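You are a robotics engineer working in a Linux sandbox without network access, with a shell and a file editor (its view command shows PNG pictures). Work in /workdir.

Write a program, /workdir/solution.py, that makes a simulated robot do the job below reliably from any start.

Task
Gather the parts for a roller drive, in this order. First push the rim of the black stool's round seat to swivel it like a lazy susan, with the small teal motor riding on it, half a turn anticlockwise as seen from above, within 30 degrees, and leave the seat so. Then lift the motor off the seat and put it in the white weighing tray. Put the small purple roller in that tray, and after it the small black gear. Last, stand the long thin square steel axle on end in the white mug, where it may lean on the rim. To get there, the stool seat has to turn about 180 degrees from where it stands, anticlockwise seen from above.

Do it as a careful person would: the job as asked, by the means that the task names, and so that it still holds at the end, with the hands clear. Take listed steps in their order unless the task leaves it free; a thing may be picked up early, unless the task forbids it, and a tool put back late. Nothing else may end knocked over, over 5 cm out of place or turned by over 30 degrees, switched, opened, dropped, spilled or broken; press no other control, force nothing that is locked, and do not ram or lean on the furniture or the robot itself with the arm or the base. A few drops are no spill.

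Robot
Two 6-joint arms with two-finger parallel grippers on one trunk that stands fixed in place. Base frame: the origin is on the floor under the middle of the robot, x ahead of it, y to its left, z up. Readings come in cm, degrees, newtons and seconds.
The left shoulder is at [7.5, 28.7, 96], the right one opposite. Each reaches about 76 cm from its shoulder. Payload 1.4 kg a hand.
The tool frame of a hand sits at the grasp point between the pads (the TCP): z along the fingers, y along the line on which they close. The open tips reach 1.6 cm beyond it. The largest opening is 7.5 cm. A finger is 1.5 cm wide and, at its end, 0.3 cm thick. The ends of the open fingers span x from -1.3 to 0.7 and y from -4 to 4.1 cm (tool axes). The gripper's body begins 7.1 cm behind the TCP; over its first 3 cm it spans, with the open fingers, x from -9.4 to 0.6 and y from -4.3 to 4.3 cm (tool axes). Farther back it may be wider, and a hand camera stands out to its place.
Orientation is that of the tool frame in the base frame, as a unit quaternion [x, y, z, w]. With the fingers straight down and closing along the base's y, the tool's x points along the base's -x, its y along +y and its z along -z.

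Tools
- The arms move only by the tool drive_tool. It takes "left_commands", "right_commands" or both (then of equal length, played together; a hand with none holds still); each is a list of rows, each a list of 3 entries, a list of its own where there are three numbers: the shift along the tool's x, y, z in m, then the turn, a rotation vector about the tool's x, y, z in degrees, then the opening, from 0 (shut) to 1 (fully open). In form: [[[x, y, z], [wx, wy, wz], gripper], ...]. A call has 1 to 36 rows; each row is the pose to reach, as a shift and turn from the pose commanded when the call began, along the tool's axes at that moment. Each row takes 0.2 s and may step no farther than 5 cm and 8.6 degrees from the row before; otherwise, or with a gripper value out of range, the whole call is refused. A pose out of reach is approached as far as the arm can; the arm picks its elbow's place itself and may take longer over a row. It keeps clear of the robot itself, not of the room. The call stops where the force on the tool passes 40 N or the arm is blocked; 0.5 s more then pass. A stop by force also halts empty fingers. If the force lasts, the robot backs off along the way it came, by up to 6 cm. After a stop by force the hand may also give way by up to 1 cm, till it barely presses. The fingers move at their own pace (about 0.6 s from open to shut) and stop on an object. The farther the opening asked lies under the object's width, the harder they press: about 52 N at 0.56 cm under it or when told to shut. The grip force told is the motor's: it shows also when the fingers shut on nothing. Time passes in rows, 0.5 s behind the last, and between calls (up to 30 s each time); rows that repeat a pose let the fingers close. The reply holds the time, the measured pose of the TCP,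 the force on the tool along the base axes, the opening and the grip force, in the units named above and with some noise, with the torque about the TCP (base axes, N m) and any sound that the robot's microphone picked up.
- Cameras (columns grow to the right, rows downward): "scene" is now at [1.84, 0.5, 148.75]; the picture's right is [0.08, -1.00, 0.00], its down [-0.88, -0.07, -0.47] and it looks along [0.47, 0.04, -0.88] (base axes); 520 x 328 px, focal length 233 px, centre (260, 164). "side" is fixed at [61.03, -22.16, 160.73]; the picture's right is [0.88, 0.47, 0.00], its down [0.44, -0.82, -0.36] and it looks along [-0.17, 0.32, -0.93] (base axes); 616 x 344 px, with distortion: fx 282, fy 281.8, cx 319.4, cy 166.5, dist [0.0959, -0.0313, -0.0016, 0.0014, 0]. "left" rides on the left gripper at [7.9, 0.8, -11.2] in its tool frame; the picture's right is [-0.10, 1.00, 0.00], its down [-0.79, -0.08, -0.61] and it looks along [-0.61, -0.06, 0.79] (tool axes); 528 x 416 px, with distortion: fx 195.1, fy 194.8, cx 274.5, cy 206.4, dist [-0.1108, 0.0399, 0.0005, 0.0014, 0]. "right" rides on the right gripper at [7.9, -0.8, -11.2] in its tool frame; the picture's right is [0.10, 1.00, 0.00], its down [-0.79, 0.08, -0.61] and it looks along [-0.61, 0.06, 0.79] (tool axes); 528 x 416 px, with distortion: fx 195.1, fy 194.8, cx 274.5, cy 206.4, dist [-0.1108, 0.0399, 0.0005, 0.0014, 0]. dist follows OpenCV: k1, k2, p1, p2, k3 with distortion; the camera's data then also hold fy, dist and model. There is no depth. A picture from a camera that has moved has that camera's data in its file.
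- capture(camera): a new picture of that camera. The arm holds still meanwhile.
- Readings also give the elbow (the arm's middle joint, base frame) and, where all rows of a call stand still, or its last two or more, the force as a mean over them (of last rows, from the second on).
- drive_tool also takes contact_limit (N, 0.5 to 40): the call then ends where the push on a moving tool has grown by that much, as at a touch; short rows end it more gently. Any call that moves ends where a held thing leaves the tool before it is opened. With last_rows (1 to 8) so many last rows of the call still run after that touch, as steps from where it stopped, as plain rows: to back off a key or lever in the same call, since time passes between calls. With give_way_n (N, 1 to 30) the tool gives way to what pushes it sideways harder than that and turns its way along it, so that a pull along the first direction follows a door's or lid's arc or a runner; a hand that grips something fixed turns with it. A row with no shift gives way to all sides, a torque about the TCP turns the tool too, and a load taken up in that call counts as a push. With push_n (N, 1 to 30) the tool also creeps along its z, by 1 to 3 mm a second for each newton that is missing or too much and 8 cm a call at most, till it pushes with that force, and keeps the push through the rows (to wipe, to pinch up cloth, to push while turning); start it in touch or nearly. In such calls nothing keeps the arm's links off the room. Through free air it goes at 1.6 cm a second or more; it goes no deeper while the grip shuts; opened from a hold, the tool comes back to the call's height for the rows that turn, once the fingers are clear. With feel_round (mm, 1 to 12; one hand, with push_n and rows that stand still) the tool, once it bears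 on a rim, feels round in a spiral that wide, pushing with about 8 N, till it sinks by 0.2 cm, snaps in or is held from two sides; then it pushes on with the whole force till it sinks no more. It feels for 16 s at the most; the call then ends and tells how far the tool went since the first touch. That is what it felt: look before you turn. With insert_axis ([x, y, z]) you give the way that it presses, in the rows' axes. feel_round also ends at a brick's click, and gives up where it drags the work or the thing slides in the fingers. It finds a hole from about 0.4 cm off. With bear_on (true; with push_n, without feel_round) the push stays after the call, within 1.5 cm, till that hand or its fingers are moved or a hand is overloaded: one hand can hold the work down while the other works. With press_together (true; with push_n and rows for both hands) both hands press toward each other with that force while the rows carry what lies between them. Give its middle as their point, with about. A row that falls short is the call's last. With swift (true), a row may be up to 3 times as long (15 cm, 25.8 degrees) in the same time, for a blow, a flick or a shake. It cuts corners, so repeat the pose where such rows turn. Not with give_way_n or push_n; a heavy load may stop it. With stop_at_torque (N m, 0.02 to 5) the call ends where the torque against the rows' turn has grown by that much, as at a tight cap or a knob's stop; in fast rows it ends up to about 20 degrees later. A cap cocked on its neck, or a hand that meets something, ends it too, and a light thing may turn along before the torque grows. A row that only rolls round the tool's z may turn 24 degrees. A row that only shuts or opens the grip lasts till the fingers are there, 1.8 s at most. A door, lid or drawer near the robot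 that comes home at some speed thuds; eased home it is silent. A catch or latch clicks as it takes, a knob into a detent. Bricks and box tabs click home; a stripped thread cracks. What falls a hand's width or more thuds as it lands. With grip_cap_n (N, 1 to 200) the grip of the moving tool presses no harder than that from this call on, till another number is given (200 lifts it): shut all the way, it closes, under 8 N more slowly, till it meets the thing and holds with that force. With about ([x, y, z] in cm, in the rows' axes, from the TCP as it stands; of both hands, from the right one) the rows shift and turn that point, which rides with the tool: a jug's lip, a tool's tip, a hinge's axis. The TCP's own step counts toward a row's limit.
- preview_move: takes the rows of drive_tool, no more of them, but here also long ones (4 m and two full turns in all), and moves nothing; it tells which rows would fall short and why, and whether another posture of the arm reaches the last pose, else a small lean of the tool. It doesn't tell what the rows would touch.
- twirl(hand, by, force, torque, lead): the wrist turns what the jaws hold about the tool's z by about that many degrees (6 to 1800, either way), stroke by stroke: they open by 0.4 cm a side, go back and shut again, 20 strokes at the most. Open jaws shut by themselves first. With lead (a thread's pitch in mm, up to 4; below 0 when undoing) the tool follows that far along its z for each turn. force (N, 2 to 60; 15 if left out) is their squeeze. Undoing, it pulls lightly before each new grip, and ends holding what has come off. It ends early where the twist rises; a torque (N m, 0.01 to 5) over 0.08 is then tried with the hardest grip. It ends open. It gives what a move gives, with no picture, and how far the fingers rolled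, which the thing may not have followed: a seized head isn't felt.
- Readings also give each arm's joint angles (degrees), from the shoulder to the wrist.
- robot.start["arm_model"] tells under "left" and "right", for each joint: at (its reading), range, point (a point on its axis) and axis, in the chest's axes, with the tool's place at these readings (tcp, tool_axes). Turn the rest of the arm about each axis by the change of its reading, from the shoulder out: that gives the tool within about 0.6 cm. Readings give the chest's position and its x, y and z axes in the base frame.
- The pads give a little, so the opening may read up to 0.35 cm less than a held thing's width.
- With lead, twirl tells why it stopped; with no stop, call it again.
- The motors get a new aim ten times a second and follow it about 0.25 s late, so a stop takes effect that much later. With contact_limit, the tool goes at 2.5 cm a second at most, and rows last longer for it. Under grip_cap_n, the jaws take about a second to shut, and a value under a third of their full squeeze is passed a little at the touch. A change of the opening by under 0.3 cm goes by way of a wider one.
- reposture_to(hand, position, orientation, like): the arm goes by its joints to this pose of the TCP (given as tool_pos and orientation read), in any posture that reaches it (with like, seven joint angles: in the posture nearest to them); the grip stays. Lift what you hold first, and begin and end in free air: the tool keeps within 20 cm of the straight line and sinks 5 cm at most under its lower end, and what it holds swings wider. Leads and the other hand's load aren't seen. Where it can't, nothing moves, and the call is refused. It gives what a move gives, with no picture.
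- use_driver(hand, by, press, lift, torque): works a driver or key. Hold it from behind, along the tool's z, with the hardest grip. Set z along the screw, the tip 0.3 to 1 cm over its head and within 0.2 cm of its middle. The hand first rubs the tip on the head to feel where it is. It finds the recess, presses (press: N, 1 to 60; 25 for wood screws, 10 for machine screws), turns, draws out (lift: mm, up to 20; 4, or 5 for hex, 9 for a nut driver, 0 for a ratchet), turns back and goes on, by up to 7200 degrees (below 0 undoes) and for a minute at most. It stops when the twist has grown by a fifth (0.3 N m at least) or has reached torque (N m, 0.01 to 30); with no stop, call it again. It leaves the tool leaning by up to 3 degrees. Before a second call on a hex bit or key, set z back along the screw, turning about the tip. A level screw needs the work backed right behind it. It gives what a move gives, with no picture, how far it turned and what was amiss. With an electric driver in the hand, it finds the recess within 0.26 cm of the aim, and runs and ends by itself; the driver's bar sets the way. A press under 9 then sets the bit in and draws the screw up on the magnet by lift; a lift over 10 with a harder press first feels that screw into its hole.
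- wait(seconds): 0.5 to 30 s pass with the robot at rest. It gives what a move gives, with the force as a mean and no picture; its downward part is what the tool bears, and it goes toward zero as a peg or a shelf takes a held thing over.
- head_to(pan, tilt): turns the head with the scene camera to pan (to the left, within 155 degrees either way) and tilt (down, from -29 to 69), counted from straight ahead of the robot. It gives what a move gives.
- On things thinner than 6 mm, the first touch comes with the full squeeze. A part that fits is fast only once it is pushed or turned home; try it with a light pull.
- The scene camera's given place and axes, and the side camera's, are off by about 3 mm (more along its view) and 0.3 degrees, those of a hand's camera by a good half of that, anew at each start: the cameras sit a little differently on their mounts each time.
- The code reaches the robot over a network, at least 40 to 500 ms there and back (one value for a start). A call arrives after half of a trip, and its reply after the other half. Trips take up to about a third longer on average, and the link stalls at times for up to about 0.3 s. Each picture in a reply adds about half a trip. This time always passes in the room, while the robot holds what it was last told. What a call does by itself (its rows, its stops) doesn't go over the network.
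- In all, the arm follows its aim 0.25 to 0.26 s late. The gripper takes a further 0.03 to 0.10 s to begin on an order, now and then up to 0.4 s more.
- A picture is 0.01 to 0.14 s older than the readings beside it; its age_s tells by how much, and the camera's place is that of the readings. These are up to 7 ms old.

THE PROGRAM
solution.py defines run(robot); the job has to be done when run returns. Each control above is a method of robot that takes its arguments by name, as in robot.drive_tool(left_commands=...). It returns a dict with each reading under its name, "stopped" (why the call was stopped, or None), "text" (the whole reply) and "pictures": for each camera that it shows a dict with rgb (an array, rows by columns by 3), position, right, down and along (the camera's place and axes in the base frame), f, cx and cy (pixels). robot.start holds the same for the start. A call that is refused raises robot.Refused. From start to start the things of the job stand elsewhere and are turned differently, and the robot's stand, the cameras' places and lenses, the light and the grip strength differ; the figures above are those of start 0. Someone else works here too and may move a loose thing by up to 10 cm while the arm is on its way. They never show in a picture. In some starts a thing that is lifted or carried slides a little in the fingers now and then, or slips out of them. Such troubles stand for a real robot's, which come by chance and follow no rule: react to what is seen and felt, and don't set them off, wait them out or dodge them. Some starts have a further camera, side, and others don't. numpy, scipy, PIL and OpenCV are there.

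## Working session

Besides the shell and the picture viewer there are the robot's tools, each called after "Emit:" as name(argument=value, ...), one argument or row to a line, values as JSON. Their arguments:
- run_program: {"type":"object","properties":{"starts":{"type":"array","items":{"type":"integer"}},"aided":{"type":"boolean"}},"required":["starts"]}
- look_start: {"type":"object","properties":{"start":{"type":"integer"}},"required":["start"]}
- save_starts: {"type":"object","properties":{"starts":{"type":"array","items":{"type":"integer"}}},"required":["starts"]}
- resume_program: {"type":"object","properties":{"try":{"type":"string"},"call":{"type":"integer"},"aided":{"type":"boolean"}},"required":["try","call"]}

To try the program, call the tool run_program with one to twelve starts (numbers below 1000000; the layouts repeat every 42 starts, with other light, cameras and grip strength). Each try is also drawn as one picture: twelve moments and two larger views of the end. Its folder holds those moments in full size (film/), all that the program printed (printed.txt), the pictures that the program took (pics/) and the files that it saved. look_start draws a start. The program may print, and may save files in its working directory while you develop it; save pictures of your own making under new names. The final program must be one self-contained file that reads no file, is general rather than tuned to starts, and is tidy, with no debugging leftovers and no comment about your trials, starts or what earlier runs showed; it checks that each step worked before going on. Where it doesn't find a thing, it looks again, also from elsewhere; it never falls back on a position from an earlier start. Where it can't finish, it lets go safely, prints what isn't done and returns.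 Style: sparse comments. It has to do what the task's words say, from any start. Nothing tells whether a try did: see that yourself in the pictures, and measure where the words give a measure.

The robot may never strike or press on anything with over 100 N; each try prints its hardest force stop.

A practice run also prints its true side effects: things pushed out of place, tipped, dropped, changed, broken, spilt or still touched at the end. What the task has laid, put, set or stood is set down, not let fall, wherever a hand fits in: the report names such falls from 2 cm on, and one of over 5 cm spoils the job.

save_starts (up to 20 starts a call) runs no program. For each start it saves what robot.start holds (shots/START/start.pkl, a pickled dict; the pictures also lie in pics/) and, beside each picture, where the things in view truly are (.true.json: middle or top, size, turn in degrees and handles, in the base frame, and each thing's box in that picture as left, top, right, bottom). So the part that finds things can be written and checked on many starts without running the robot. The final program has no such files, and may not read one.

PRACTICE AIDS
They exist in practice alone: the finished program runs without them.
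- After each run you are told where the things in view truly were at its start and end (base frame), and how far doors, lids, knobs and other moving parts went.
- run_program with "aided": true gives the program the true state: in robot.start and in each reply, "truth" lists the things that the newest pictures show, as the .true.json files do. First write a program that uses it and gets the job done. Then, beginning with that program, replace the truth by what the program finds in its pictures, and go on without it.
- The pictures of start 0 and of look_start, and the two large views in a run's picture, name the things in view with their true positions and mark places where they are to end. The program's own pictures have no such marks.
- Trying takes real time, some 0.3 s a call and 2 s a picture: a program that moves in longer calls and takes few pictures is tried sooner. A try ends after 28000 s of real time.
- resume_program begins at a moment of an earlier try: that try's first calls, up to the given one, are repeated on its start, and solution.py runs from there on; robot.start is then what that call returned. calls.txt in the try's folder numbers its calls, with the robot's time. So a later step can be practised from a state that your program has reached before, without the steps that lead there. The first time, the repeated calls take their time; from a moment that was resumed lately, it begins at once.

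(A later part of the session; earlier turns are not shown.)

```bash
cd /workdir && cat src/e_job.py
```

```text
PAD = np.array([-0.2, 0.0, 1.0])
PARTS = ("motor", "roller", "gear")
STUB = 4.5
HEAD = np.array([2.6, 0.0, 149.5])
CAMERA, GAZE = np.array([7.9, 0.0, -11.2]), unit([-0.2, 0.0, 1.0])
UNFIT = 30.0


def other(hand):
    return "right" if hand == "left" else "left"


def joint_cost(slack):
    return 0.02 * hinge(8 - hinge(slack)) ** 2 + np.where(slack < 1, 100 + 5 * hinge(-slack), 0)


def gap_cost(gap, wanted):
    return 4 * hinge(1 - gap / wanted) ** 2 + 40 * hinge(-gap)


def rod_axes(angle):
    """Axes, in the tool frame, of an axle whose free end points that far from the tool's x towards its z."""
    return rot(1, -np.asarray(angle, float))


class Job:
    def __init__(self, robot):
        self.robot = robot
        self.readings = dict(robot.start)
        self.arms = {hand: Arm(robot, hand, self.readings) for hand in SIDE}
        self.things = {}
        self.seat = self.edge = self.bench_yaw = self.clutter = None
        self.turned, self.press = 0.0, 1.9
        self.stood = False

    # The room and ways through it

    def bench(self):
        middle = heading(self.bench_yaw) * (self.edge + 50) + UP * (BENCH_Z - BENCH_THICK / 2)
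        return box(middle, [100, 400, BENCH_THICK], self.bench_yaw)

    def furniture(self):
        if self.seat is None:
            return TRUNK
        return TRUNK + [self.bench(), cylinder(self.seat, SEAT_RADIUS, SEAT_Z - 6, SEAT_Z)]

    def loose(self, *but):
        solids = [thing.distance for name, thing in self.things.items() if name not in but]
        return solids + ([self.clutter] if self.clutter else [])

    def room(self, hand, *but):
        return self.furniture() + self.loose(*but) + [balls(*self.arms[other(hand)].spheres())]

    def pose_cost(self, hand, p, axes, width, load=None, but=(), wanted=2.0, near=0.8):
        """Cost of poses in which fingers and load may touch the furniture and come near loose things."""
        q, slack = self.arms[hand].solve(p, axes)
        cost = joint_cost(slack)
        ok = slack >= 1
        centres, radii = arm_spheres(hand, q[ok], width, load, (p[ok], axes[ok]))
        arm = slice(FINGERS, len(radii) - (0 if load is None else len(load)))
        loose = gaps(self.loose(*but), centres, radii)
        body = np.minimum(loose[:, arm], gaps(self.furniture(), centres[:, arm], radii[arm]))
        cost[ok] += np.minimum(gap_cost(body.min(1), wanted) + gap_cost(loose.min(1), near), 90)
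        return cost

    def travel(self, hand, q):
        arm, solids = self.arms[hand], self.room(hand)

        def clearance(joints):
            return gaps(solids, *arm.spheres(joints)).min(-1)

        path = plan_path(arm.joints, q, clearance, 4.0) or plan_path(arm.joints, q, clearance, 1.5)
        if path is None:
            raise Setback(f"no free way for the {hand} arm")
        arm.follow(path, 0.8 if arm.held else 1.0)

    def go(self, hand, p, axes):
        self.travel(hand, self.arms[hand].nearest_joints(p, axes))

    def park(self, hand):
        arm = self.arms[hand]
        q = np.array([45.0 * SIDE[hand], -10, 95, 80, 0, 0])
        if np.abs(arm.joints - q).max() > 8:
            self.travel(hand, q)
        arm.trust_readings()

    def holder(self):
        return next((hand for hand, arm in self.arms.items() if arm.held), None)

    def step_aside(self, hand, target):
        """Takes the arm out of the head's view of the target; what it holds stays over the bench."""
        arm = self.arms[hand]
        if not arm.held:
            return self.park(hand)
        solids, now, tilt = self.room(hand), arm.joints, arm.axes[2]

        def cost(*q):
            q = np.stack(q, -1)
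            p, axes = tool_pose(hand, q)
            total = gap_cost(gaps(solids, *arm.spheres(q)).min(1), 5.0) + norm(q - now) / 60 + 2 * norm(axes[:, 2] - tilt)
            total += sum(4 * self.hides(hand, q, target, radius) for radius in (6, 10, 14, 18))
            return total + 0.5 * hinge(self.edge + 5 - p @ heading(self.bench_yaw)) + 0.1 * np.abs(p[:, 2] - BENCH_Z)

        self.travel(hand, search(cost, np.maximum(now - 70, JOINT_LOW + 8), np.minimum(now + 70, JOINT_HIGH - 8))[0])

    def face(self, hand, target, distance, wanted):
        """Brings the hand's camera to look at the target, as nearly as it can along the wanted direction."""
        arm, solids = self.arms[hand], self.room(hand)
        screens = [self.bench(), solids[-1]] + [thing.distance for thing in self.things.values() if norm((thing.pos - target)[:2]) > 4]
        arm.trust_readings()
        arm.grip = FULL_OPEN

        def pose(yaw, tilt, spin, far):
            axes = hand_axes(yaw, tilt) @ rot(2, spin)
            return target - axes @ CAMERA - (far * (axes @ GAZE).T).T, axes

        def cost(yaw, tilt, spin, far):
            p, axes = pose(yaw, tilt, spin, far)
            q, slack = arm.solve(p, axes)
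            total = joint_cost(slack) + 12 * (1 - axes @ GAZE @ unit(wanted)) + ((far - distance) / 8) ** 2
            ok = slack >= 1
            sight = target - np.linspace(7, distance, 8)[:, None] * (axes[ok] @ GAZE)[:, None]
            total[ok] += np.minimum(3 * gap_cost(gaps(solids, *arm.spheres(q[ok])).min(1), 7.0)
                                    + gap_cost(gaps(screens, sight, 0).min(1), 5.0), 90)
            return total

        best, least = search(cost, [-180, -40, -180, distance - 3], [180, 95, 180, distance + 20])
        print("face", hand, best, least)  # DEBUG
        if least > UNFIT:
            raise Setback(f"the {hand} hand cannot get a view")
        self.go(hand, *pose(*best))

    def hides(self, hand, q, target, radius):
        """Whether the arm at these joints is between the head and a ball round the target."""
        centres, radii = self.arms[hand].spheres(q)
        way = target - HEAD
        along = np.clip((centres - HEAD) @ way / (way @ way), 0, 1)
        return (norm(centres - HEAD - along[..., None] * way) < radii + along * radius).any(-1)

    # The seat

    def rim_pose(self, angle, radius, twist):
        p = at_height(self.seat, SEAT_Z - 1.5) + heading(angle) * radius
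        return p, rot(2, angle + 180) @ rot(1, -32) @ hand_axes(twist)

    def plan_stroke(self, sweep):
        """Hand, twist of the hand and the rim angles from and to which a fingertip can push."""
        angles = np.arange(40.0, 320, 2.5)[::int(np.sign(sweep))]
        options = []
        for hand in SIDE:
            for twist in (0, -15, 15, -30, 30):
                room = np.full(len(angles), 9.0)
                for radius in (SEAT_RADIUS + 0.5, SEAT_RADIUS + 5):
                    q, slack = solve_joints(hand, *self.rim_pose(angles, radius, twist))
                    gap = gaps(TRUNK + [self.bench()] + self.loose("motor"), *arm_spheres(hand, q, 0)).min(1)
                    room = np.minimum(room, np.minimum(gap, slack * 0.6))
                q, _ = solve_joints(hand, *self.rim_pose(angles, SEAT_RADIUS + 1.5, twist))
                clear = gaps([self.things["motor"].distance], *arm_spheres(hand, q, 0)).min(1) > 2
                for i in np.flatnonzero(clear):
                    for j in range(i + 2, min(i + int(round(abs(sweep) / 2.5)) + 1, len(angles))):
                        least = room[i:j + 1].min()
                        if least > 2.2:
                            options.append((j - i + 2 * min(least, 4.5) - abs(twist) / 10, hand, twist, angles[i], angles[j]))
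        if not options:
            raise Setback("the seat's rim is out of reach")
        return max(options)[1:]

    def stroke(self, sweep, press):
        """Presses the shut fingertips on the rim and carries it round. Gives the angle swept."""
        hand, twist, first, last = self.plan_stroke(sweep)
        arm = self.arms[hand]
        self.park(other(hand))
        arm.grip = 0
        self.go(hand, *self.rim_pose(first, SEAT_RADIUS + 5, twist))
        arm.settle(*self.rim_pose(first, SEAT_RADIUS + 4, twist), within=0.5)
        for radius in SEAT_RADIUS + np.array([0.6, -0.3, -1.2]):
            arm.line(*self.rim_pose(first, radius, twist), step=0.6)
            touch = norm((arm.pos - self.seat)[:2])
            if touch > radius + 1.2:
                break
        arm.line(*self.rim_pose(first, touch - press, twist), step=0.6)
        began = bearing(arm.pos - self.seat)
        p, axes = self.rim_pose(np.linspace(first, last, 60), touch - press, twist)
        f0 = self.readings[hand + '_contact_force']  # DEBUG
        try:
            arm.run_through(p + arm.droop, axes, 0.9)
        except Setback:
            pass
        ended = bearing(arm.pos - self.seat)
        print(f"  {hand} tw {twist} {first}..{last} touch {touch:.1f} end {norm((arm.pos - self.seat)[:2]):.1f} z {arm.pos[2]:.1f} droop {arm.droop} F {f0} {self.readings[hand + '_contact_force']} rot {rotvec(arm.axes @ arm.aim[1].T)}")  # DEBUG
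        arm.line(*self.rim_pose(ended, SEAT_RADIUS + 5, twist), step=1.0)
        return wrap(ended - began)

    def turn_seat(self):
        """One stroke. True once the seat has made its half turn."""
        missing = 180 - self.turned
        if abs(missing) < 9:
            return True
        before = self.things["motor"]
        swept = self.stroke(missing / np.ceil(abs(missing) / 62) + 6 * np.sign(missing), self.press)
        after = self.find("motor")
        moved = swept / 2 + wrap(after.yaw - before.yaw - swept / 2, 180)
        print(f"stroke {swept:.0f} turned {moved:.0f}")  # DEBUG
        self.turned += moved
        if abs(moved) < 0.5 * abs(swept):
            self.press = min(self.press + 0.5, 3.2)

    # Picking up

    def grasp_plan(self, hand, thing, rod_cost=None):
        """Cost, TCP and tool axes of the best grasp."""
        name = thing.name
        opening = self.opening(name)

        def pose(yaw, tilt, lean, along):
            if name in ("motor", "axle"):
                yaw = thing.yaw + np.where(yaw > 0, 180, 0)
            else:
                yaw = yaw + bearing(thing.pos - BASE[hand])
            axes = hand_axes(yaw, tilt, lean)
            if name == "axle":
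                along = along + np.sign(along) * (AXLE_LENGTH / 2 - 6.5)
            p = thing.pos + np.multiply.outer(along, heading(thing.yaw)) - axes @ PAD
            tips = np.minimum(axes[..., 2, :] @ [0.6, 0, 1.6], axes[..., 2, :] @ [-1.2, 0, 1.6])
            touch = thing.pos[2] - HEIGHT[name] / 2 - tips + np.abs(axes[..., 2, 1]) * opening / 2
            return at_height(p, np.maximum(p[..., 2], touch + 0.9) if name == "motor" else touch), axes

        def cost(yaw, tilt, lean, along):
            p, axes = pose(yaw, tilt, lean, along)
            total = self.pose_cost(hand, p, axes, opening, but=(name,), wanted=3.0, near=1.0)
            total += self.pose_cost(hand, p - 4.5 * axes[..., 2] + UP, axes, opening, but=(name,), wanted=3.0, near=1.5)
            total += joint_cost(solve_joints(hand, p + 0.8 * unit(p - BASE[hand]) + 1.0 * UP, axes)[1]) / 10
            total += (lean / (12 if name == "motor" else 5)) ** 2 + (hinge(-tilt) / 12) ** 2
            if name == "axle":
                free = -np.sign(along)[:, None] * heading(thing.yaw)
                angle = np.degrees(np.arctan2((free * axes[..., 2]).sum(1), (free * axes[..., 0]).sum(1)))
                return total + (tilt / 25) ** 2 + 0.3 * np.abs(np.abs(along) - 1.5) + np.minimum(rod_cost(angle), 12)
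            return total + ((tilt - 30) / 20) ** 2 + (along / 0.6) ** 2

        reach = {"motor": 1.2, "axle": 2.5}.get(name, 0.0)
        best, least = search(cost, [-180, -30, -35, -reach], [180, 55, 35, reach], count=400)
        return (least, *pose(*best))

    @staticmethod
    def opening(name):
        return {"motor": 7.0, "roller": 5.0, "gear": 6.4, "axle": 2.8}[name]

    def pick(self, hand, name, rod_cost=None):
        arm, thing = self.arms[hand], self.things[name]
        self.park(other(hand))
        arm.trust_readings()
        arm.grip = self.opening(name)
        cost, p, axes = self.grasp_plan(hand, thing, rod_cost)
        print(f"pick {name} {hand} cost {cost:.1f} z {axes[:, 2]} y {axes[:, 1]}")  # DEBUG
        if cost > UNFIT:
            raise Setback(f"the {hand} hand cannot get at the {name}")
        hover = p - 4.5 * axes[:, 2] + UP
        self.go(hand, hover, axes)
        self.look_close(hand, name)
        arm.settle(p - 2.5 * axes[:, 2] + 0.6 * UP, axes)
        if name == "motor":
            arm.settle(p, axes, within=0.3, step=0.8)
        else:
            arm.settle(p + 1.0 * UP, axes, step=0.8)
            arm.lower(p)
        arm.set_grip(0)
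        self.note(hand, "gripped " + name)  # DEBUG
        if not arm.holds(name):
            arm.set_grip(self.opening(name))
            raise Setback(f"the fingers missed the {name}")
        arm.held = name
        arm.held_at = (thing.pos - (arm.pos if name == "motor" else at_height(arm.pos, p[2]))) @ arm.axes * [1, 0, 1]
        ahead = unit(arm.axes.T @ heading(thing.yaw if name in ("motor", "axle") else bearing(axes[:, 1]) + 90) * [1, 0, 1])
        if name == "axle":
            ahead *= np.sign(ahead @ arm.held_at)
        arm.held_axes = rod_axes(np.degrees(np.arctan2(ahead[2], ahead[0])))
        del self.things[name]
        arm.settle(p + 1.8 * UP - 0.7 * axes[:, 2], axes, within=0.7, step=0.7)
        arm.line(hover, axes)
        self.note(hand, "lifted " + name)  # DEBUG

    # Setting down

    def fall_guess(self, hand, local):
        """How far a small part would have to fall at these spots of the tray."""
        tray = self.things["tray"]
        way = tray.local(BASE[hand])[:2] - local[..., :2]
        pitch = np.radians(np.clip(30 + 3 * (73 - norm(way)), 10, 70))
        run = ((TRAY[:2] / 2 - local[..., :2] * np.sign(way)) / np.maximum(np.abs(unit(way)), 1e-6)).min(-1)
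        return hinge(np.maximum(3.4 + 0.9 / np.cos(pitch) - run * np.tan(pitch), 2 - 0.26 * (np.degrees(pitch) - 30)))

    def tray_plan(self, hand, like=None):
        """The best way to leave the held part in the tray, or the best one like an earlier one; its TCP and tool axes."""
        arm, tray = self.arms[hand], self.things["tray"]
        name, load = arm.held, arm.load
        later = [part for part in PARTS[PARTS.index(name) + 1:]]
        inside = [self.things[part] for part in PARTS if self.in_tray(part)]

        def pose(u, v, fall, pitch, swing, roll):
            spot = tray.place(np.stack([u, v, fall + TRAY_FLOOR - TRAY[2] / 2], -1))
            axes = wrist_axes(hand, spot, pitch, swing, roll)
            under = (axes[..., 2, :] @ (load[:, :3] - arm.held_at).T - load[:, 3]).min(-1)
            return spot - np.multiply.outer(under, UP) - axes @ arm.held_at, axes

        def cost(u, v, fall, pitch, swing, roll, *spots):
            p, axes = pose(u, v, fall, pitch, swing, roll)
            total = self.pose_cost(hand, p, axes, arm.width + 0.5, load, wanted=1.0, near=0.5)
            total += joint_cost(arm.solve(at_height(p, np.maximum(p[:, 2], tray.pos[2] + 5)), axes)[1]) / 20
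< truncated 56 characters >pose(0, 2, 1)
            spare = (TRAY[:2] / 2 - TRAY_WALL - np.abs(tray.local(body)[..., :2])).min(-1)
            for thing in inside:
                spare = np.minimum(spare, thing.distance(at_height(body, thing.pos[2])) + 0.2)
            total += gap_cost((spare - load[:, 3]).min(1), 0.6)
            drop = body[..., 2].mean(1) - (tray.pos[2] - TRAY[2] / 2 + TRAY_FLOOR + HEIGHT[name] / 2)
            tipped = np.degrees(np.arccos(np.clip(np.abs(axes[:, 2] @ arm.held_axes[:, 2]), 0, 1)))
            total += fall + 0.5 * drop + 1.5 * hinge(drop - 1.3) ** 2 + (tipped / 25) ** 2 + (hinge(tipped - 30) / 8) ** 2
            taken = [(tray.local(body), load[:, 3])]
            for part, su, sv in zip(later, spots[::2], spots[1::2]):
                spot = np.stack([su, sv, 0 * su], -1)
                spare = (TRAY[:2] / 2 - TRAY_WALL - np.abs(spot[:, :2])).min(1)
                for centres, radii in taken:
                    spare = np.minimum(spare, (norm((centres - spot[:, None])[..., :2]) - radii).min(1))
                for thing in inside:
                    spare = np.minimum(spare, thing.distance(at_height(tray.place(spot), thing.pos[2])))
                guess = self.fall_guess(hand, spot)
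                total += 3 * hinge(GRIP_WIDTH[part] / 2 + 1.0 - spare) ** 2 + guess + hinge(guess - 1.3) ** 2
                taken.append((spot[:, None], GRIP_WIDTH[part] / 2))
            return total

        high = np.array([5, 3.5, 4.2, 90, 40, 110] + [5, 3.5] * len(later))
        low = -high
        low[2:4] = 0, 10
        if like is not None:
            leeway = np.array([1.5, 1.5, 5, 6, 6, 8] + [2, 2] * len(later))
            low, high = np.maximum(low, like - leeway), np.minimum(high, like + leeway)
        best, least = search(cost, low, high, count=1200 if like is None else 500, rounds=12)
        print(f"tray plan {name} cost {least:.1f} {best} q {arm.solve(*pose(*best[:6]))[0].round()}")  # DEBUG
        if least > 100:
            raise Setback("the tray is out of reach")
        return (best, *pose(*best[:6]))

    def in_tray(self, name):
        thing = self.things.get(name)
        return thing is not None and bool((np.abs(self.things["tray"].local(thing.pos)) < TRAY / 2 + [0, 0, 2]).all())

    def put_in_tray(self, hand):
        arm = self.arms[hand]
        name = arm.held
        arm.trust_readings()
        way, p, axes = self.tray_plan(hand)
        lookout = self.things["tray"].pos + 1.5 * UP - axes @ (CAMERA + 21 * GAZE)
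        lookout[2] = max(lookout[2], p[2] - way[2] + TRAY[2] + 3)
        lookouts = lookout - np.arange(12)[:, None] * heading(bearing(lookout - BASE[hand]))
        self.go(hand, lookouts[np.argmax(arm.solve(lookouts, axes)[0][:, 2] > SURE_ELBOW)], axes)
        self.look_close(hand, "tray")
        way, p, axes = self.tray_plan(hand, way)
        fall = way[2]
        above = p + (TRAY[2] + 1.0 - fall) * UP
        arm.line(above + 2 * UP, axes)
        arm.settle(above, axes)
        arm.settle(p + 1.0 * UP, axes, step=0.7, within=0.3)
        if fall < 0.5:
            arm.lower(p, beyond=1.0)
        else:
            arm.settle(p, axes, step=0.5, within=0.3)
        print("lowered to", arm.pos - p)  # DEBUG
        self.let_go(hand)
        arm.settle(above, axes, step=0.7, within=0.8)
        arm.line(above + 2 * UP - 2.5 * axes[:, 2], axes)
        self.note(hand, "released " + name)  # DEBUG

    def let_go(self, hand):
        arm = self.arms[hand]
        name = arm.held
        self.note(hand, "down " + name)  # DEBUG
        self.things[name] = Thing(name, arm.pos + arm.axes @ arm.held_at, bearing(arm.axes @ arm.held_axes[:, 0]))
        arm.release(arm.width + 0.8)

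    def put_on_bench(self, hand):
        """Leaves the held part on a free spot of the bench, for the other hand."""
        arm, taker = self.arms[hand], other(hand)
        name, load = arm.held, arm.load
        arm.trust_readings()
        level = arm.held_axes.T if (arm.held_axes.T)[2, 2] < 0 else rot(0, 180) @ arm.held_axes.T
        across = rot(2, self.bench_yaw)

        def pose(depth, side, yaw):
            spot = np.stack([self.edge + depth, side, 0 * side + BENCH_Z + HEIGHT[name] / 2], -1) @ across.T
            axes = rot(2, yaw) @ level
            return spot, spot - axes @ arm.held_at, axes

        def cost(depth, side, yaw):
            spot, p, axes = pose(depth, side, yaw)
            total = self.pose_cost(hand, p, axes, self.opening(name), load, wanted=3.0, near=2.0)
            total += joint_cost(solve_joints(hand, p + 3 * UP, axes)[1]) / 10
            toward = bearing(spot - BASE[taker])
            if name == "motor":
                toward = toward + wrap(yaw - toward, 180)
            total += np.minimum.reduce([self.pose_cost(taker, spot + heading(toward), hand_axes(toward, tilt), self.opening(name), wanted=3.0, near=2.0)
                                        + tilt / 20 for tilt in (20, 30, 40)])
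            return total + hinge(6 - depth) ** 2 / 2

        best, least = search(cost, [3.5, -45, -180], [20, 45, 180])
        print("relay", best, least)  # DEBUG
        if least > UNFIT:
            raise Setback(f"no free spot to pass the {name} on")
        _, p, axes = pose(*best)
        self.go(hand, p + 3 * UP - axes[:, 2], axes)
        arm.settle(p + 1.2 * UP, axes, within=0.4)
        arm.lower(p)
        self.let_go(hand)
        arm.grip = self.opening(name)
        arm.line(p - 5 * axes[:, 2] + UP, axes, step=1.0)

    def gather(self, name):
        """One move that brings a part nearer to the tray. True once it lies there."""
        hand = self.holder()
        if hand is None:
            self.find(name)
            if self.in_tray(name):
                return True
        reach = {h: norm((self.things["tray"].pos - BASE[h])[:2]) for h in SIDE}
        put = {h: hinge(reach[h] - 64) ** 2 / 6 + 100 * (reach[h] > max(76, min(reach.values()))) for h in SIDE}
        onward = {h: min(put[h], put[other(h)] + 10) for h in SIDE}
        if hand is None:
            self.pick(min(SIDE, key=lambda h: self.grasp_plan(h, self.things[name])[0] + onward[h]), name)
        elif onward[hand] < put[hand]:
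            self.put_on_bench(hand)
        else:
            self.put_in_tray(hand)

    # The axle

    def standing_pose(self, held_at, held_axes, yaw, lean_x, lean_y):
        """TCP and tool axes that put the axle's free end on the mug's floor."""
        axes = rot(0, lean_x) @ rot(1, lean_y) @ rot(2, yaw) @ rot(1, 90) @ np.swapaxes(held_axes, -1, -2)
        down = (axes @ held_axes)[..., 0]
        foot = self.things["mug"].pos + (MUG_FLOOR - HEIGHT["mug"] / 2) * UP + 4 * down * [1, 1, 0]
        return foot - AXLE_LENGTH / 2 * down - (axes @ held_at[..., None])[..., 0], axes, down

    def standing_cost(self, hand, held_at, held_axes, yaw, lean_x, lean_y):
        p, axes, down = self.standing_pose(held_at, held_axes, yaw, lean_x, lean_y)
        total = self.pose_cost(hand, p, axes, 2.5, but=("axle",), wanted=2.5, near=1.5)
        q, slack = solve_joints(hand, p - 11.5 * down, axes)
        total += joint_cost(slack) + (hinge(SURE_ELBOW - q[:, 2]) / 8) ** 2
        total += joint_cost(solve_joints(hand, p - 11.5 * down + 2 * unit(p - BASE[hand]), axes)[1]) / 20
        return total + (lean_x ** 2 + lean_y ** 2) / 50

    def rod_costs(self, hand):
        """The cost of standing the axle in the mug, as a function of its angle in that hand."""
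        angles = np.arange(-20.0, 201, 10)
        angle, yaw, lean_x, lean_y = combos(angles, np.arange(0, 360, 10), [-8, 0, 8], [-8, 0, 8])
        held_axes = rod_axes(angle)
        held_at = held_axes[..., 0] * (AXLE_LENGTH / 2 - STUB)
        costs = self.standing_cost(hand, held_at, held_axes, yaw, lean_x, lean_y).reshape(len(angles), -1).min(1)
        return lambda a: np.interp(wrap(a - 90) + 90, angles, costs, left=200, right=200)

    def standing_plan(self, hand):
        arm = self.arms[hand]
        best, least = search(lambda *x: self.standing_cost(hand, arm.held_at, arm.held_axes, *x), [-180, -15, -15], [180, 15, 15])
        return (least, *self.standing_pose(arm.held_at, arm.held_axes, *best))

    def handover_plan(self, hand, rod_cost):
        """Poses of the giving and the taking hand, and the axle's angle in the latter."""
        giver, taker = self.arms[hand], other(hand)
        meet = giver.held_at + giver.held_axes[:, 0] * (AXLE_LENGTH / 2 - STUB)
        solids = self.furniture() + self.loose()
        floor = rod_cost(np.arange(-20.0, 200, 5)).min()

        def poses(x, y, z, yaw, slope, spin, quarter, angle):
            point = np.stack([x, y, z], -1)
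            rod = rot(2, yaw) @ rot(1, slope) @ rot(0, spin)
            gives = rod @ giver.held_axes.T
            takes = rod @ rot(0, 90 * np.round(quarter)) @ rot(2, 180) @ np.swapaxes(rod_axes(angle), -1, -2)
            return point - gives @ meet, gives, point, takes

        def cost(*x):
            p, gives, point, takes = poses(*x)
            q_give, slack = solve_joints(hand, p, gives)
            total = joint_cost(slack - 3) + joint_cost(solve_joints(hand, p - 5 * gives[..., 2], gives)[1])
            q_take, slack = solve_joints(taker, point, takes)
            total += joint_cost(slack - 6) + joint_cost(solve_joints(taker, point - 6 * takes[..., 2], takes)[1])
            total += joint_cost(solve_joints(taker, point + 2 * unit(point - BASE[taker]), takes)[1])
            ok = total < 100
            a, ra = arm_spheres(hand, q_give[ok], 2.0)
            b, rb = arm_spheres(taker, q_take[ok], 5.5)
            square = (a ** 2).sum(-1)[:, :, None] + (b ** 2).sum(-1)[:, None] - 2 * a @ b.transpose(0, 2, 1)
            between = (np.sqrt(hinge(square)) - ra[:, None] - rb).min((1, 2))
            around = np.minimum(gaps(solids, a, ra).min(1), gaps(solids, b, rb).min(1))
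            total[ok] += np.minimum(2 * gap_cost(between, 6.0) + 2 * gap_cost(around, 7.0), 90)
            middle = p + gives @ giver.held_at
            total += 0.15 * hinge(self.edge + 6 - middle @ heading(self.bench_yaw)) + 0.08 * (middle[:, 2] - BENCH_Z)
            return total + (np.minimum(rod_cost(x[-1]) - floor, 60) if floor < UNFIT else 0) + ((x[-1] - 15) / 20) ** 2

        best, least = search(cost, [25, -30, 78, -180, -70, -180, -0.49, -10], [62, 30, 115, 180, 70, 180, 3.49, 40],
                             count=2500, rounds=14)
        print("handover", best.round(), least)  # DEBUG
        if least > UNFIT:
            raise Setback("no room to pass the axle from hand to hand")
        return (*poses(*best), best[-1])

    def hand_over(self, hand):
        giver, taker = self.arms[hand], self.arms[other(hand)]
        p, gives, point, takes, angle = self.handover_plan(hand, self.rod_costs(taker.hand))
        self.park(taker.hand)
        self.go(hand, p, gives)
        giver.settle(p, gives, within=0.3)
        taker.grip = 5.5
        self.go(taker.hand, point - 6 * takes[:, 2], takes)
        taker.settle(point - 4 * takes[:, 2], takes, within=0.3)
        self.look_at_offer(taker.hand)
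        taker.settle(point, takes, within=0.3, step=0.8)
        self.note(taker.hand, "around axle")  # DEBUG
        taker.set_grip(0)
        self.note(taker.hand, "both hold")  # DEBUG
        if not taker.holds("axle"):
            taker.set_grip(5.5)
            raise Setback("the fingers missed the axle")
        taker.held, taker.held_axes = "axle", rod_axes(angle)
        taker.held_at = taker.held_axes[:, 0] * (AXLE_LENGTH / 2 - STUB)
        giver.release(3.0)
        giver.line(p - 5 * gives[:, 2], gives, step=1.0)
        self.note(taker.hand, "taken")  # DEBUG
        self.park(hand)

    def put_in_mug(self, hand):
        arm, watcher, mug = self.arms[hand], other(hand), self.things["mug"]
        arm.trust_readings()
        cost, p, axes, down = self.standing_plan(hand)
        print("standing", cost, solve_joints(hand, p, axes)[0].round(), down)  # DEBUG
        across = heading(bearing(mug.pos - HEAD) + 70 * SIDE[hand])
        self.go(hand, p - 14 * down - 6 * unit((mug.pos - BASE[hand]) * [1, 1, 0]), axes)
        self.face(watcher, mug.pos + 10 * UP, 30, across - 0.5 * UP)
        self.look_close(watcher, "mug")
        before = self.snap("scene"), self.snap(watcher)
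        arm.settle(p - 12 * down, axes, within=0.4)
        p = p + self.look_at_foot(hand, before)
        arm.settle(p - 11 * down, axes, within=0.3)
        self.look_at_foot(hand, before)
        arm.settle(p - 2.5 * down, axes, step=0.8, within=0.6)
        print("lowered", arm.lower(p, beyond=4.1))  # DEBUG
        self.look_at_foot(hand, before)
        self.note(hand, "standing")  # DEBUG
        for width in (1.5, 3.0, 5.0, FULL_OPEN):
            arm.release(width)
        arm.line(arm.pos - 9 * unit(axes[:, 2] * [1, 1, 0]) + 2 * UP, axes, step=0.6)
        self.note(hand, "left standing")  # DEBUG
        self.snap(watcher)
        self.things["axle"] = Thing("bottle", mug.pos + 5 * UP)
        self.park(hand)
        self.snap(watcher)
        self.stood = True

    def stand_axle(self):
        """One move that brings the axle nearer to the mug. True once it stands there."""
        hand = self.holder()
        if self.stood:
            return True
        if hand is None:
            axle = self.find("axle")
            rod_cost = {h: self.rod_costs(h) for h in SIDE}
            hand = min(SIDE, key=lambda h: self.grasp_plan(h, axle, rod_cost[h])[0])
            self.pick(hand, "axle", rod_cost[hand])
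        elif self.standing_plan(hand)[0] < 12:
            self.put_in_mug(hand)
        else:
            self.hand_over(hand)

    # The whole job

    def back_off(self):
        for hand, arm in self.arms.items():
            solids = self.room(hand)
            if gaps(solids, *arm.spheres()).min() < 1.5:
                ways = arm.pos + np.array([-4 * arm.axes[:, 2], 4 * UP, 3 * (UP - arm.axes[:, 2])])
                room = gaps(solids, *arm.spheres(arm.nearest_joints(ways, arm.axes))).min(1)
                arm.line(ways[np.argmax(room)], step=1.0)

    def persist(self, move):
        """Repeats a move till it reports its goal reached."""
        setbacks, stuck = 0, False
        for _ in range(30):
            try:
                if stuck:
                    stuck = False
                    self.back_off()
                if move():
                    return True
            except (Setback, self.robot.Refused) as why:
                print("Setback:", why)
                setbacks, stuck = setbacks + 1, True
                if setbacks > 7:
                    break
        return False

    def work(self):
        for hand in SIDE:
            self.park(hand)
        self.survey()
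        self.persist(self.turn_seat)
        for name in PARTS:
            self.persist(lambda: self.gather(name))
        self.persist(self.stand_axle)
        for hand in SIDE:
            self.park(hand)
        self.snap("scene")
```

```bash
cd /workdir && cat src/c_view.py src/c_look.py src/x_aided.py pv.py t5.py lv.py ed.py mont.py
```

```text
# Pictures. Each cue is a field of complex numbers whose angle tells the direction across an edge or a line.
DARKER, BLUER, EDGE, BRIGHT_LINE, DARK_LINE = range(5)


def blur(image, sigma):
    return cv2.GaussianBlur(image, (0, 0), sigma) if sigma else image


def slope(image):
    dy, dx = np.gradient(image)
    return dx + 1j * dy


def saturate(field, power, floor=2.0):
    """Scales a field to about one on clear edges and to little in the grain."""
    energy = (np.abs(field) ** (2 / power)).astype(np.float32)
    return field / (1.8 * blur(energy, 1.5) + floor * np.median(energy) + 1e-3) ** (power / 2)


class View:
    """A picture with its camera, the parts of it that the robot hides, and its cues."""

    def __init__(self, picture):
        self.rgb = np.asarray(picture["rgb"], np.float32)
        self.pos = np.array(picture["position"], float)
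        self.axes = np.array([picture["right"], picture["down"], picture["along"]], float).T
        self.focal = np.array([picture["f"], picture.get("fy") or picture["f"]])
        self.middle = np.array([picture["cx"], picture["cy"]]) - 0.5
        self.dist = np.zeros(5) if picture.get("dist") is None else np.array(picture["dist"], float)
        self.open = np.ones(self.rgb.shape[:2], np.uint8)
        self.fields = {}

    def project(self, p):
        """Pixels as column + i row."""
        x, y, z = np.moveaxis(((p - self.pos) @ self.axes).astype(np.float32), -1, 0)
        z = np.maximum(z, 0.25 * np.hypot(x, y) + 1e-6)
        x, y = x / z, y / z
        if self.dist.any():
            k1, k2, p1, p2, k3 = self.dist.tolist()
            r2 = x * x + y * y
            k = 1 + r2 * (k1 + r2 * (k2 + r2 * k3)) + 2 * (p1 * y + p2 * x)
            x, y = x * k + p2 * r2, y * k + p1 * r2
        (fx, fy), (cx, cy) = self.focal.tolist(), self.middle.tolist()
        return cx + fx * x + 1j * (cy + fy * y)

    def hide(self, centres, radii, as_one=False):
        ahead = (centres - self.pos) @ self.axes[:, 2] > radii
        centres, radii = centres[ahead], radii[ahead]
        across = unit(np.cross(centres - self.pos, self.axes[:, 1]))
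        frames = np.stack([across, unit(np.cross(centres - self.pos, across))], 1)
        rims = self.project(centres[:, None] + radii[:, None, None] * (ring(1, 12)[:, :2] @ frames))
        for rim in [rims.ravel()] if as_one and rims.size else rims:
            cv2.fillConvexPoly(self.open, cv2.convexHull(np.c_[rim.real, rim.imag].round().astype(np.int32)), 0)

    @staticmethod
    def sample(image, pixels):
        pixels = np.atleast_2d(pixels)
        return cv2.remap(image, pixels.real.astype(np.float32), pixels.imag.astype(np.float32), cv2.INTER_LINEAR)

    def colours(self, p):
        return self.sample(self.rgb, self.project(p)).reshape(p.shape)

    def shows(self, p):
        return self.sample(self.open, self.project(p)).reshape(p.shape[:-1]) > 0

    def cue(self, kind):
        grey = blur(self.rgb.mean(2), 0.8)
        red, _, blue = np.moveaxis(blur(self.rgb, 1.1), 2, 0)
        tint = 200 * (blue - red) / (blue + red + 100)
        if kind == DARKER:
            return saturate(slope(grey), 1)
        if kind == BLUER:
            return saturate(-slope(tint), 1)
        if kind == EDGE:
            return saturate(slope(grey) ** 2 + slope(2 * tint) ** 2, 2)
        dx, dy = slope(slope(grey).real), slope(slope(grey).imag)
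        bend, sign = dx + 1j * dy, 1 if kind == DARK_LINE else -1
        return saturate(sign * bend, 1) * np.clip(sign * (dx.real + dy.imag) / (np.abs(bend) + 1e-6), 0, 1)

    def field(self, kind, sigma):
        if (kind, sigma) not in self.fields:
            if sigma:
                gain = np.hypot(1, sigma / 1.4)
                field = blur(self.field(kind, 0), sigma) * np.float32([gain, gain, 1])
            else:
                cue = self.cue(kind) * self.open
                field = np.dstack([cue.real, cue.imag, self.open]).astype(np.float32)
            self.fields[kind, sigma] = field
        return self.fields[kind, sigma]


def ring(radius, count=20, z=0.0):
    return at_height(radius * heading(np.arange(count) * 360 / count), z)


def oblong(x0, x1, width, z=0.0):
    return np.array([[x0, -width / 2, z], [x1, -width / 2, z], [x1, width / 2, z], [x0, width / 2, z]])


def pieces(start, end, left, right, spacing):
    """An edge between two faces, cut into short pieces: middle, direction and the faces' normals."""
    count = max(1, int(round(norm(end - start) / spacing)))
    step = (end - start) / count
    return [(start + (k + 0.5) * step, step, left, right) for k in range(count)]


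def loop(corners, spacing, normal=UP):
    """The border of a patch, seen whenever the patch faces the camera."""
    return [piece for a, b in zip(corners, np.roll(corners, -1, 0)) for piece in pieces(a, b, normal, 0 * UP, spacing)]


def prism(corners, low, high, spacing):
    """The edges of an upright prism, seen where they lie on its silhouette."""
    after = np.roll(corners, -1, 0)
    sides = unit(np.cross(after - corners, UP))
    edges = []
    for a, b, side, next_side in zip(corners, after, sides, np.roll(sides, -1, 0)):
        edges += pieces(a + high * UP, b + high * UP, UP, side, spacing)
        edges += pieces(a + low * UP, b + low * UP, side, -UP, spacing)
        edges += pieces(b + low * UP, b + high * UP, side, next_side, spacing)
    return edges


class Outline:
    """How a thing looks: groups of edge pieces, each with the weights of the cues expected along it."""

    def __init__(self, *groups):
        self.groups = [(np.array(edges).transpose(1, 0, 2), cues) for edges, cues in groups]
        self.radius = max(norm(edges[0]).max() for edges, _ in self.groups)

    def score(self, view, pos, axes, sigma=0.0):
        """Near one for a clear match and near nought for none, for each of the poses."""
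        to_base = np.swapaxes(axes, -1, -2)
        eye = (view.pos - pos)[:, None] @ axes
        total = length = 0.0
        for (points, steps, left, right), cues in self.groups:
            side = (eye[:, 0] @ left.T > (points * left).sum(1)) * np.float32(1) - (eye[:, 0] @ right.T > (points * right).sum(1))
            seen = side.any(0)
            a, b = (view.project(pos[:, None] + (points + k * steps)[seen] @ to_base) for k in (-0.5, 0.5))
            outward = 1j * (b - a) * side[:, seen]
            size = np.minimum(np.abs(outward), 40)
            outward /= np.abs(outward) + 1e-6
            for kind, weight in cues.items():
                found = view.sample(view.field(kind, sigma), (a + b) / 2) if seen.any() else np.zeros(a.shape + (3,))
                across = outward if kind in (DARKER, BLUER) else outward ** 2
                total += weight * (size * (found[..., 0] * across.real + found[..., 1] * across.imag)).sum(1)
                length += abs(weight) * (size * (0.25 + 0.75 * found[..., 2])).sum(1)
        return total / (length + 1e-6)


def climb(score, pos, axes, moves, sigmas, tries=40, keep=4):
    """Improves several poses by ever smaller random moves (rows of shift and turn, each about a pixel). Best first."""
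    rng = np.random.default_rng(0)
    for k, sigma in enumerate(sigmas):
        size = 1.2 * sigma if sigma else 0.12 * (len(sigmas) - k + 1)
        twist = rng.normal(size=(len(pos), tries, len(moves))) * rng.uniform(0.2, 1.3, (tries, 1)) * size @ moves
        twist[:, 0] = 0
        new_pos = (pos[:, None] + twist[..., :3]).reshape(-1, 3)
        new_axes = turn(twist[..., 3:].reshape(-1, 3)) @ np.repeat(axes, tries, 0)
        scores = score(new_pos, new_axes, sigma)
        best = scores.reshape(-1, tries).argmax(1) + tries * np.arange(len(pos))
        best = best[np.argsort(-scores[best])][:max(keep, int(0.85 * len(best)))]
        pos, axes = new_pos[best], new_axes[best]
    return scores[best], pos, axes


def sweep(view, outline, spots, yaws=(0.0,), count=16):
    """The best matches of an upright outline near any of the spots, as (score, position, yaw)."""
    spots = spots[view.shows(spots)]
    if not len(spots):
        return []
    scores = np.array([np.concatenate([outline.score(view, part, rot(2, yaw), 1.2)
                                       for part in np.array_split(spots, len(spots) // 2000 + 1)]) for yaw in yaws])
    best, starts = scores.max(0), []
    while len(starts) < count and best.max() > -9:
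        starts.append(np.argmax(best))
        best[norm(spots - spots[starts[-1]]) < 1.5] = -9
    pixel = norm(spots[starts[0]] - view.pos) / view.focal[0]
    moves = pixel * np.array([[1, 0, 0, 0, 0, 0], [0, 1, 0, 0, 0, 0], [0, 0, 0, 0, 0, 70 / outline.radius * (len(yaws) > 1)]])
    scores, pos, axes = climb(lambda *pose: outline.score(view, *pose), spots[starts],
                              rot(2, np.asarray(yaws)[scores.argmax(0)[starts]]), moves, [1.2, 1.2, 0.6, 0.6, 0, 0, 0], keep=count)
    return list(zip(scores, pos, bearing(axes[..., 0])))


def block(size, spacing):
    return prism(oblong(-size[0] / 2, size[0] / 2, size[1]), -size[2] / 2, size[2] / 2, spacing)


def handle_edges():
    angles = np.radians(np.linspace(-90, 90, 9))
    bow = np.c_[3.9 + 3.3 * np.cos(angles), 0 * angles, 0.5 + 2.9 * np.sin(angles)]
    return [piece for a, b in zip(bow, bow[1:]) for piece in pieces(a, b, unit([0.6, 0, 1]), 0 * UP, 2)]


MOTOR_TOP = MOTOR[2] / 2
MOTOR_LABEL = loop(oblong(-1.3, 0.5, 2.6, MOTOR_TOP), 0.6), {DARKER: -1.5}
OUTLINES = {
    "seat": Outline((prism(ring(SEAT_RADIUS, 40), -1.0, 2.3, 3), {DARKER: 1})),
    "motor": Outline((block(MOTOR, 0.8), {EDGE: 0.7, BLUER: 0.3}), (loop(oblong(-3.1, 3.1, 3.8, MOTOR_TOP), 0.8), {EDGE: 0.5}), MOTOR_LABEL),
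    "roller": Outline((prism(ring(1.2, 16), -0.95, 0.95, 0.7), {DARKER: 1})),
    "gear": Outline((prism(ring(1.93), -0.62, 0.62, 0.7), {DARKER: 1})),
    "axle": Outline((block([AXLE_LENGTH, 0.6, 0.6], 0.8), {DARKER: 1})),
    "tray": Outline((block(TRAY, 1.5), {EDGE: 0.5, BLUER: 0.5}), (loop(oblong(-6.15, 6.15, 9.3, 2.25), 1.2), {BRIGHT_LINE: 1})),
    "mug": Outline((prism(ring(MUG_RADIUS), -4.75, 4.75, 2.4), {EDGE: 0.5}), (loop(ring(3.4, z=4.75), 2), {DARKER: 1}),
                   (loop(ring(3.75, z=4.75), 2), {BRIGHT_LINE: 1})),
    "handle": Outline((handle_edges(), {BRIGHT_LINE: 1})),
}


import pickle,time,traceback
NAMES={'motor':'spare motor','roller':'roller','gear':'small spur gear','axle':'square axle','tray':'weighing tray','mug':'mug','bottle':'water bottle'}
class Spy:
    def __init__(s,robot): s.r=robot; s.start=robot.start; s.Refused=robot.Refused; s.T={}; s.log=[]; s.last={}; s.tag=''; s.take(robot.start); s.n=0
    def take(s,r):
        for t in r.get('truth') or []: s.T[t['name']]=t
        s.last.update({k:v for k,v in r.items() if k not in('pictures','truth','text','arm_model')})
    def __getattr__(s,n):
        def f(**k):
            r=getattr(s.r,n)(**k); s.take(r); s.n+=1
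            if r.get('stopped'): print('  STOP',s.n,r['stopped'])
            if n=='capture': s.log.append(dict(n=s.n,tag=s.tag,cam=k['camera'],pic=r['pictures'][k['camera']],T=dict(s.T),fresh=[t['name'] for t in r.get('truth') or []],r=dict(s.last)))
            return r
        return f
class Aided(Job):
    def true(s,n):
        t=s.robot.T[NAMES[n]]; p=np.array(t['centre']); yaw=t['yaw']+90*(n=='motor')
        return Thing(n,p-1.9*heading(yaw)*(n=='mug'),yaw)
    def cap(s,c,tag): s.robot.tag=tag; s.robot.capture(camera=c)
    def survey(s):
        s.seat=np.array(s.robot.T['stool seat']['centre'])
        s.robot.head_to(pan=float(bearing(s.seat)),tilt=52); s.cap('scene','survey')
        s.bench_yaw=s.robot.T['square axle']['yaw']; s.edge=s.seat@heading(s.bench_yaw)+4.5
        A=rot(2,s.bench_yaw); c=at_height(s.seat,0)
        for n in NAMES: s.things[n]=s.true(n) if n!='bottle' else Thing(n,c+A@[12,35,84.8])
        a,b=box(c+A@[31.7,-12.8,76.5],[19,11.9,5],s.bench_yaw+10),box(c+A@[24,30,76.5],[7,10,5],s.bench_yaw+20)
        s.clutter=lambda p:np.minimum(a(p),b(p))
    def find(s,n):
        for h in SIDE:
            if s.hides(h,s.arms[h].joints,s.true(n).pos,7) or n!='motor' or s.true(n).pos[2]>60: s.step_aside(h,s.true(n).pos)
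        s.cap('scene','find '+n)
        for m in ('tray','mug','axle')+PARTS:
            if any(a.held==m for a in s.arms.values()): continue
            t=s.true(m)
            if m in s.things and m!=n and norm(t.pos-s.things[m].pos)>1: print('MOVED',m,t.pos-s.things[m].pos,t.yaw-s.things[m].yaw)
            s.things[m]=t
        print('found',n,s.robot.T[NAMES[n]]['centre'],s.robot.T[NAMES[n]]['tilt'],'t',s.readings['time_s'],'call',s.robot.n)
        if n=='gear' and s.in_tray(n):
            for h in SIDE:
                s.face(h,s.things['tray'].pos,22,-UP); s.cap(h,'into tray'); s.park(h)
        return s.things[n]
    def snap(s,c): s.cap(c,'snap')
    def look_close(s,h,n):
        s.cap(h,'close '+n); t=s.true(n); s.robot.log[-1]['guess']=(s.things[n].pos,s.things[n].yaw)
        if norm(t.pos-s.things[n].pos)>1:
            print('MOVED',n,t.pos-s.things[n].pos,t.yaw-s.things[n].yaw); s.find(n); raise Setback('moved')
    def note(s,h,tag):
        s.cap(h,tag); a=s.arms[h]; n=tag.split()[-1]; n=n if n in NAMES else 'axle'
        t=s.robot.T[NAMES[n]]
        print(' ',tag,'w',a.width,'obj',t['centre'],'tilt',t['tilt'],'in tool',(t['centre']-a.pos)@a.axes,'call',s.robot.n)
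    def rod(s,h):
        a=s.arms[h]; s.robot.log[-1]['rod']=(a.pos+a.axes@a.held_at,a.axes@a.held_axes,a.pos)
    def look_at_offer(s,h):
        s.cap(h,'offer'); s.rod(other(h))
    def look_at_foot(s,h,before):
        s.cap('scene','foot'); s.rod(h); s.cap(other(h),'foot'); s.rod(h); a=s.arms[h]
        c=np.array(s.robot.T['square axle']['centre']); foot=c+unit(c-a.pos-a.axes@(a.held_at-5.5*a.held_axes[:,0]))*10
        d=(s.true('mug').pos-foot)*[1,1,0]; print('foot off',d); return d*0.5
def run(robot):
    np.set_printoptions(precision=2,suppress=True,linewidth=200)
    import contextlib
    spy=Spy(robot); t=time.process_time()
    with open('out.txt','w') as f, contextlib.redirect_stdout(f):
        try: Aided(spy).work()
        except Exception: traceback.print_exc(file=f)
        print('cpu',time.process_time()-t)
    pickle.dump(spy.log,open('log.pkl','wb'))
import pickle,glob,time,sys,os
exec(''.join(open('/workdir/src/'+f).read() for f in('a_geom.py','b_world.py','c_view.py','c_look.py')))
from lv import LL
from mont import mont
np.set_printoptions(precision=2,suppress=True,linewidth=200)
NAMES={'motor':'spare motor','roller':'roller','gear':'small spur gear','axle':'square axle','tray':'weighing tray','mug':'mug','seat':'stool seat'}
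RUNS=['007_start0','007_start12','007_start14']+[f'008_start{s}' for s in (1,2,5,10,13,20,23,25,34,35,37,39)]
def true(l,n):
    t=l['T'][NAMES[n]]; p=np.array(t['centre']); yaw=t.get('yaw',0)+90*(n=='motor')
    return Thing(n,p-1.9*heading(yaw)*(n=='mug'),yaw)
def draw(view,o,pos,axes,half=None,size=260,gain=1):
    c=view.project(pos); half=half or int(1.5*o.radius*view.focal[0]/norm(pos-view.pos))+4; k=size/2/half
    im=cv2.warpAffine(np.clip(view.rgb[:,:,::-1]*gain*(.75+.25*view.open[...,None]),0,255).astype('u1'),np.array([[k,0,size/2-k*c.real],[0,k,size/2-k*c.imag]]),(size,size),flags=cv2.INTER_CUBIC)
    eye=(view.pos-pos)@axes
    for (P,S,A,B),_ in o.groups:
        v=(((eye-P)*A).sum(1)>0)!=(((eye-P)*B).sum(1)>0)
        for u in (view.project(pos+P[v]@axes.T)-c)*k: cv2.circle(im,(int(round(size/2+u.real)),int(round(size/2+u.imag))),1,(0,0,255),-1)
    return im
from pv import *
for n,step,yaws in (('seat',1.2,[0]),('motor',.6,np.arange(0,360,20)),('roller',.6,[0]),('gear',.6,[0]),('tray',.8,np.arange(0,180,10)),('mug',.6,[0])):
    out=[];t=time.time()
    for r in RUNS:
        l=LL(r)[0]; v=View(l['pic']); T=true(l,n); seat=true(l,'seat').pos; by=l['T']['square axle']['yaw']
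        if n=='seat': x,y=combos(np.arange(25,70,step),np.arange(-50,50,step)); S=np.c_[x,y,0*x+T.pos[2]]
        elif n=='motor': x,y=combos(np.arange(-14,14,step),np.arange(-14,14,step)); S=at_height(seat+np.c_[x,y,0*x],T.pos[2])[np.hypot(x,y)<14]
        else: x,y=combos(np.arange(5,45,step),np.arange(-35,35,step)); S=at_height(seat+np.c_[x,y,0*x]@rot(2,by).T,T.pos[2])
        m=sweep(v,OUTLINES[n],S,yaws); good=[a for a in m if norm(a[1]-T.pos)<2.2]; bad=[a for a in m if norm(a[1]-T.pos)>=2.2]
        g=good[0] if good else (0,T.pos,0)
        out.append(f"{g[0]:.2f}/{bad[0][0] if bad else 0:.2f} e{norm(g[1]-T.pos):.1f}"+(f" y{wrap(g[2]-T.yaw,180 if n=='tray' else 360):.0f}" if len(yaws)>1 else ''))
    print(n,f'{(time.time()-t)/len(RUNS):.1f}s',' | '.join(out))
import pickle,sys,cv2,numpy as np
from mont import mont
def LL(run): return pickle.load(open(f'runs/{run}/log.pkl','rb'))
if __name__=='__main__':
    L=LL(sys.argv[1]); cols=int(sys.argv[2]); sc=float(sys.argv[3]); idx=[int(a) for a in sys.argv[4:]]
    mont([L[i]['pic']['rgb'][:,:,::-1].copy() for i in idx],'v/m.png',cols,sc,[f"{i} {L[i]['cam']} {L[i]['tag']}" for i in idx])
class F:
    def __init__(s,p): s.p='/workdir/src/'+p; s.s=open(s.p).read()
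    def __enter__(s): return s
    def __exit__(s,t,*a):
        if t is None: open(s.p,'w').write(s.s)
    def rep(s,a,b):
        assert a in s.s,a; s.s=s.s.replace(a,b)
    def cut(s,a,b,new):
        i=s.s.index(a); j=s.s.index(b,i) if b else len(s.s); s.s=s.s[:i]+new+s.s[j:]
import cv2,sys,numpy as np
def mont(files,out,cols=2,scale=1.0,labels=None):
    ims=[cv2.imread(f) if isinstance(f,str) else f for f in files]
    ims=[cv2.resize(i,None,fx=scale,fy=scale,interpolation=cv2.INTER_CUBIC if scale>1 else cv2.INTER_AREA) for i in ims]
    h=max(i.shape[0] for i in ims);w=max(i.shape[1] for i in ims)
    rows=(len(ims)+cols-1)//cols
    M=np.zeros((rows*h,cols*w,3),np.uint8)
    for k,i in enumerate(ims):
        r,c=divmod(k,cols);M[r*h:r*h+i.shape[0],c*w:c*w+i.shape[1]]=i
        l=labels[k] if labels else (files[k][-28:] if isinstance(files[k],str) else '')
        cv2.putText(M,l,(c*w+3,r*h+12),0,0.4,(0,255,255),1)
    cv2.imwrite(out,M)
if __name__=='__main__':
    mont(sys.argv[4:],sys.argv[1],int(sys.argv[2]),float(sys.argv[3]))
```

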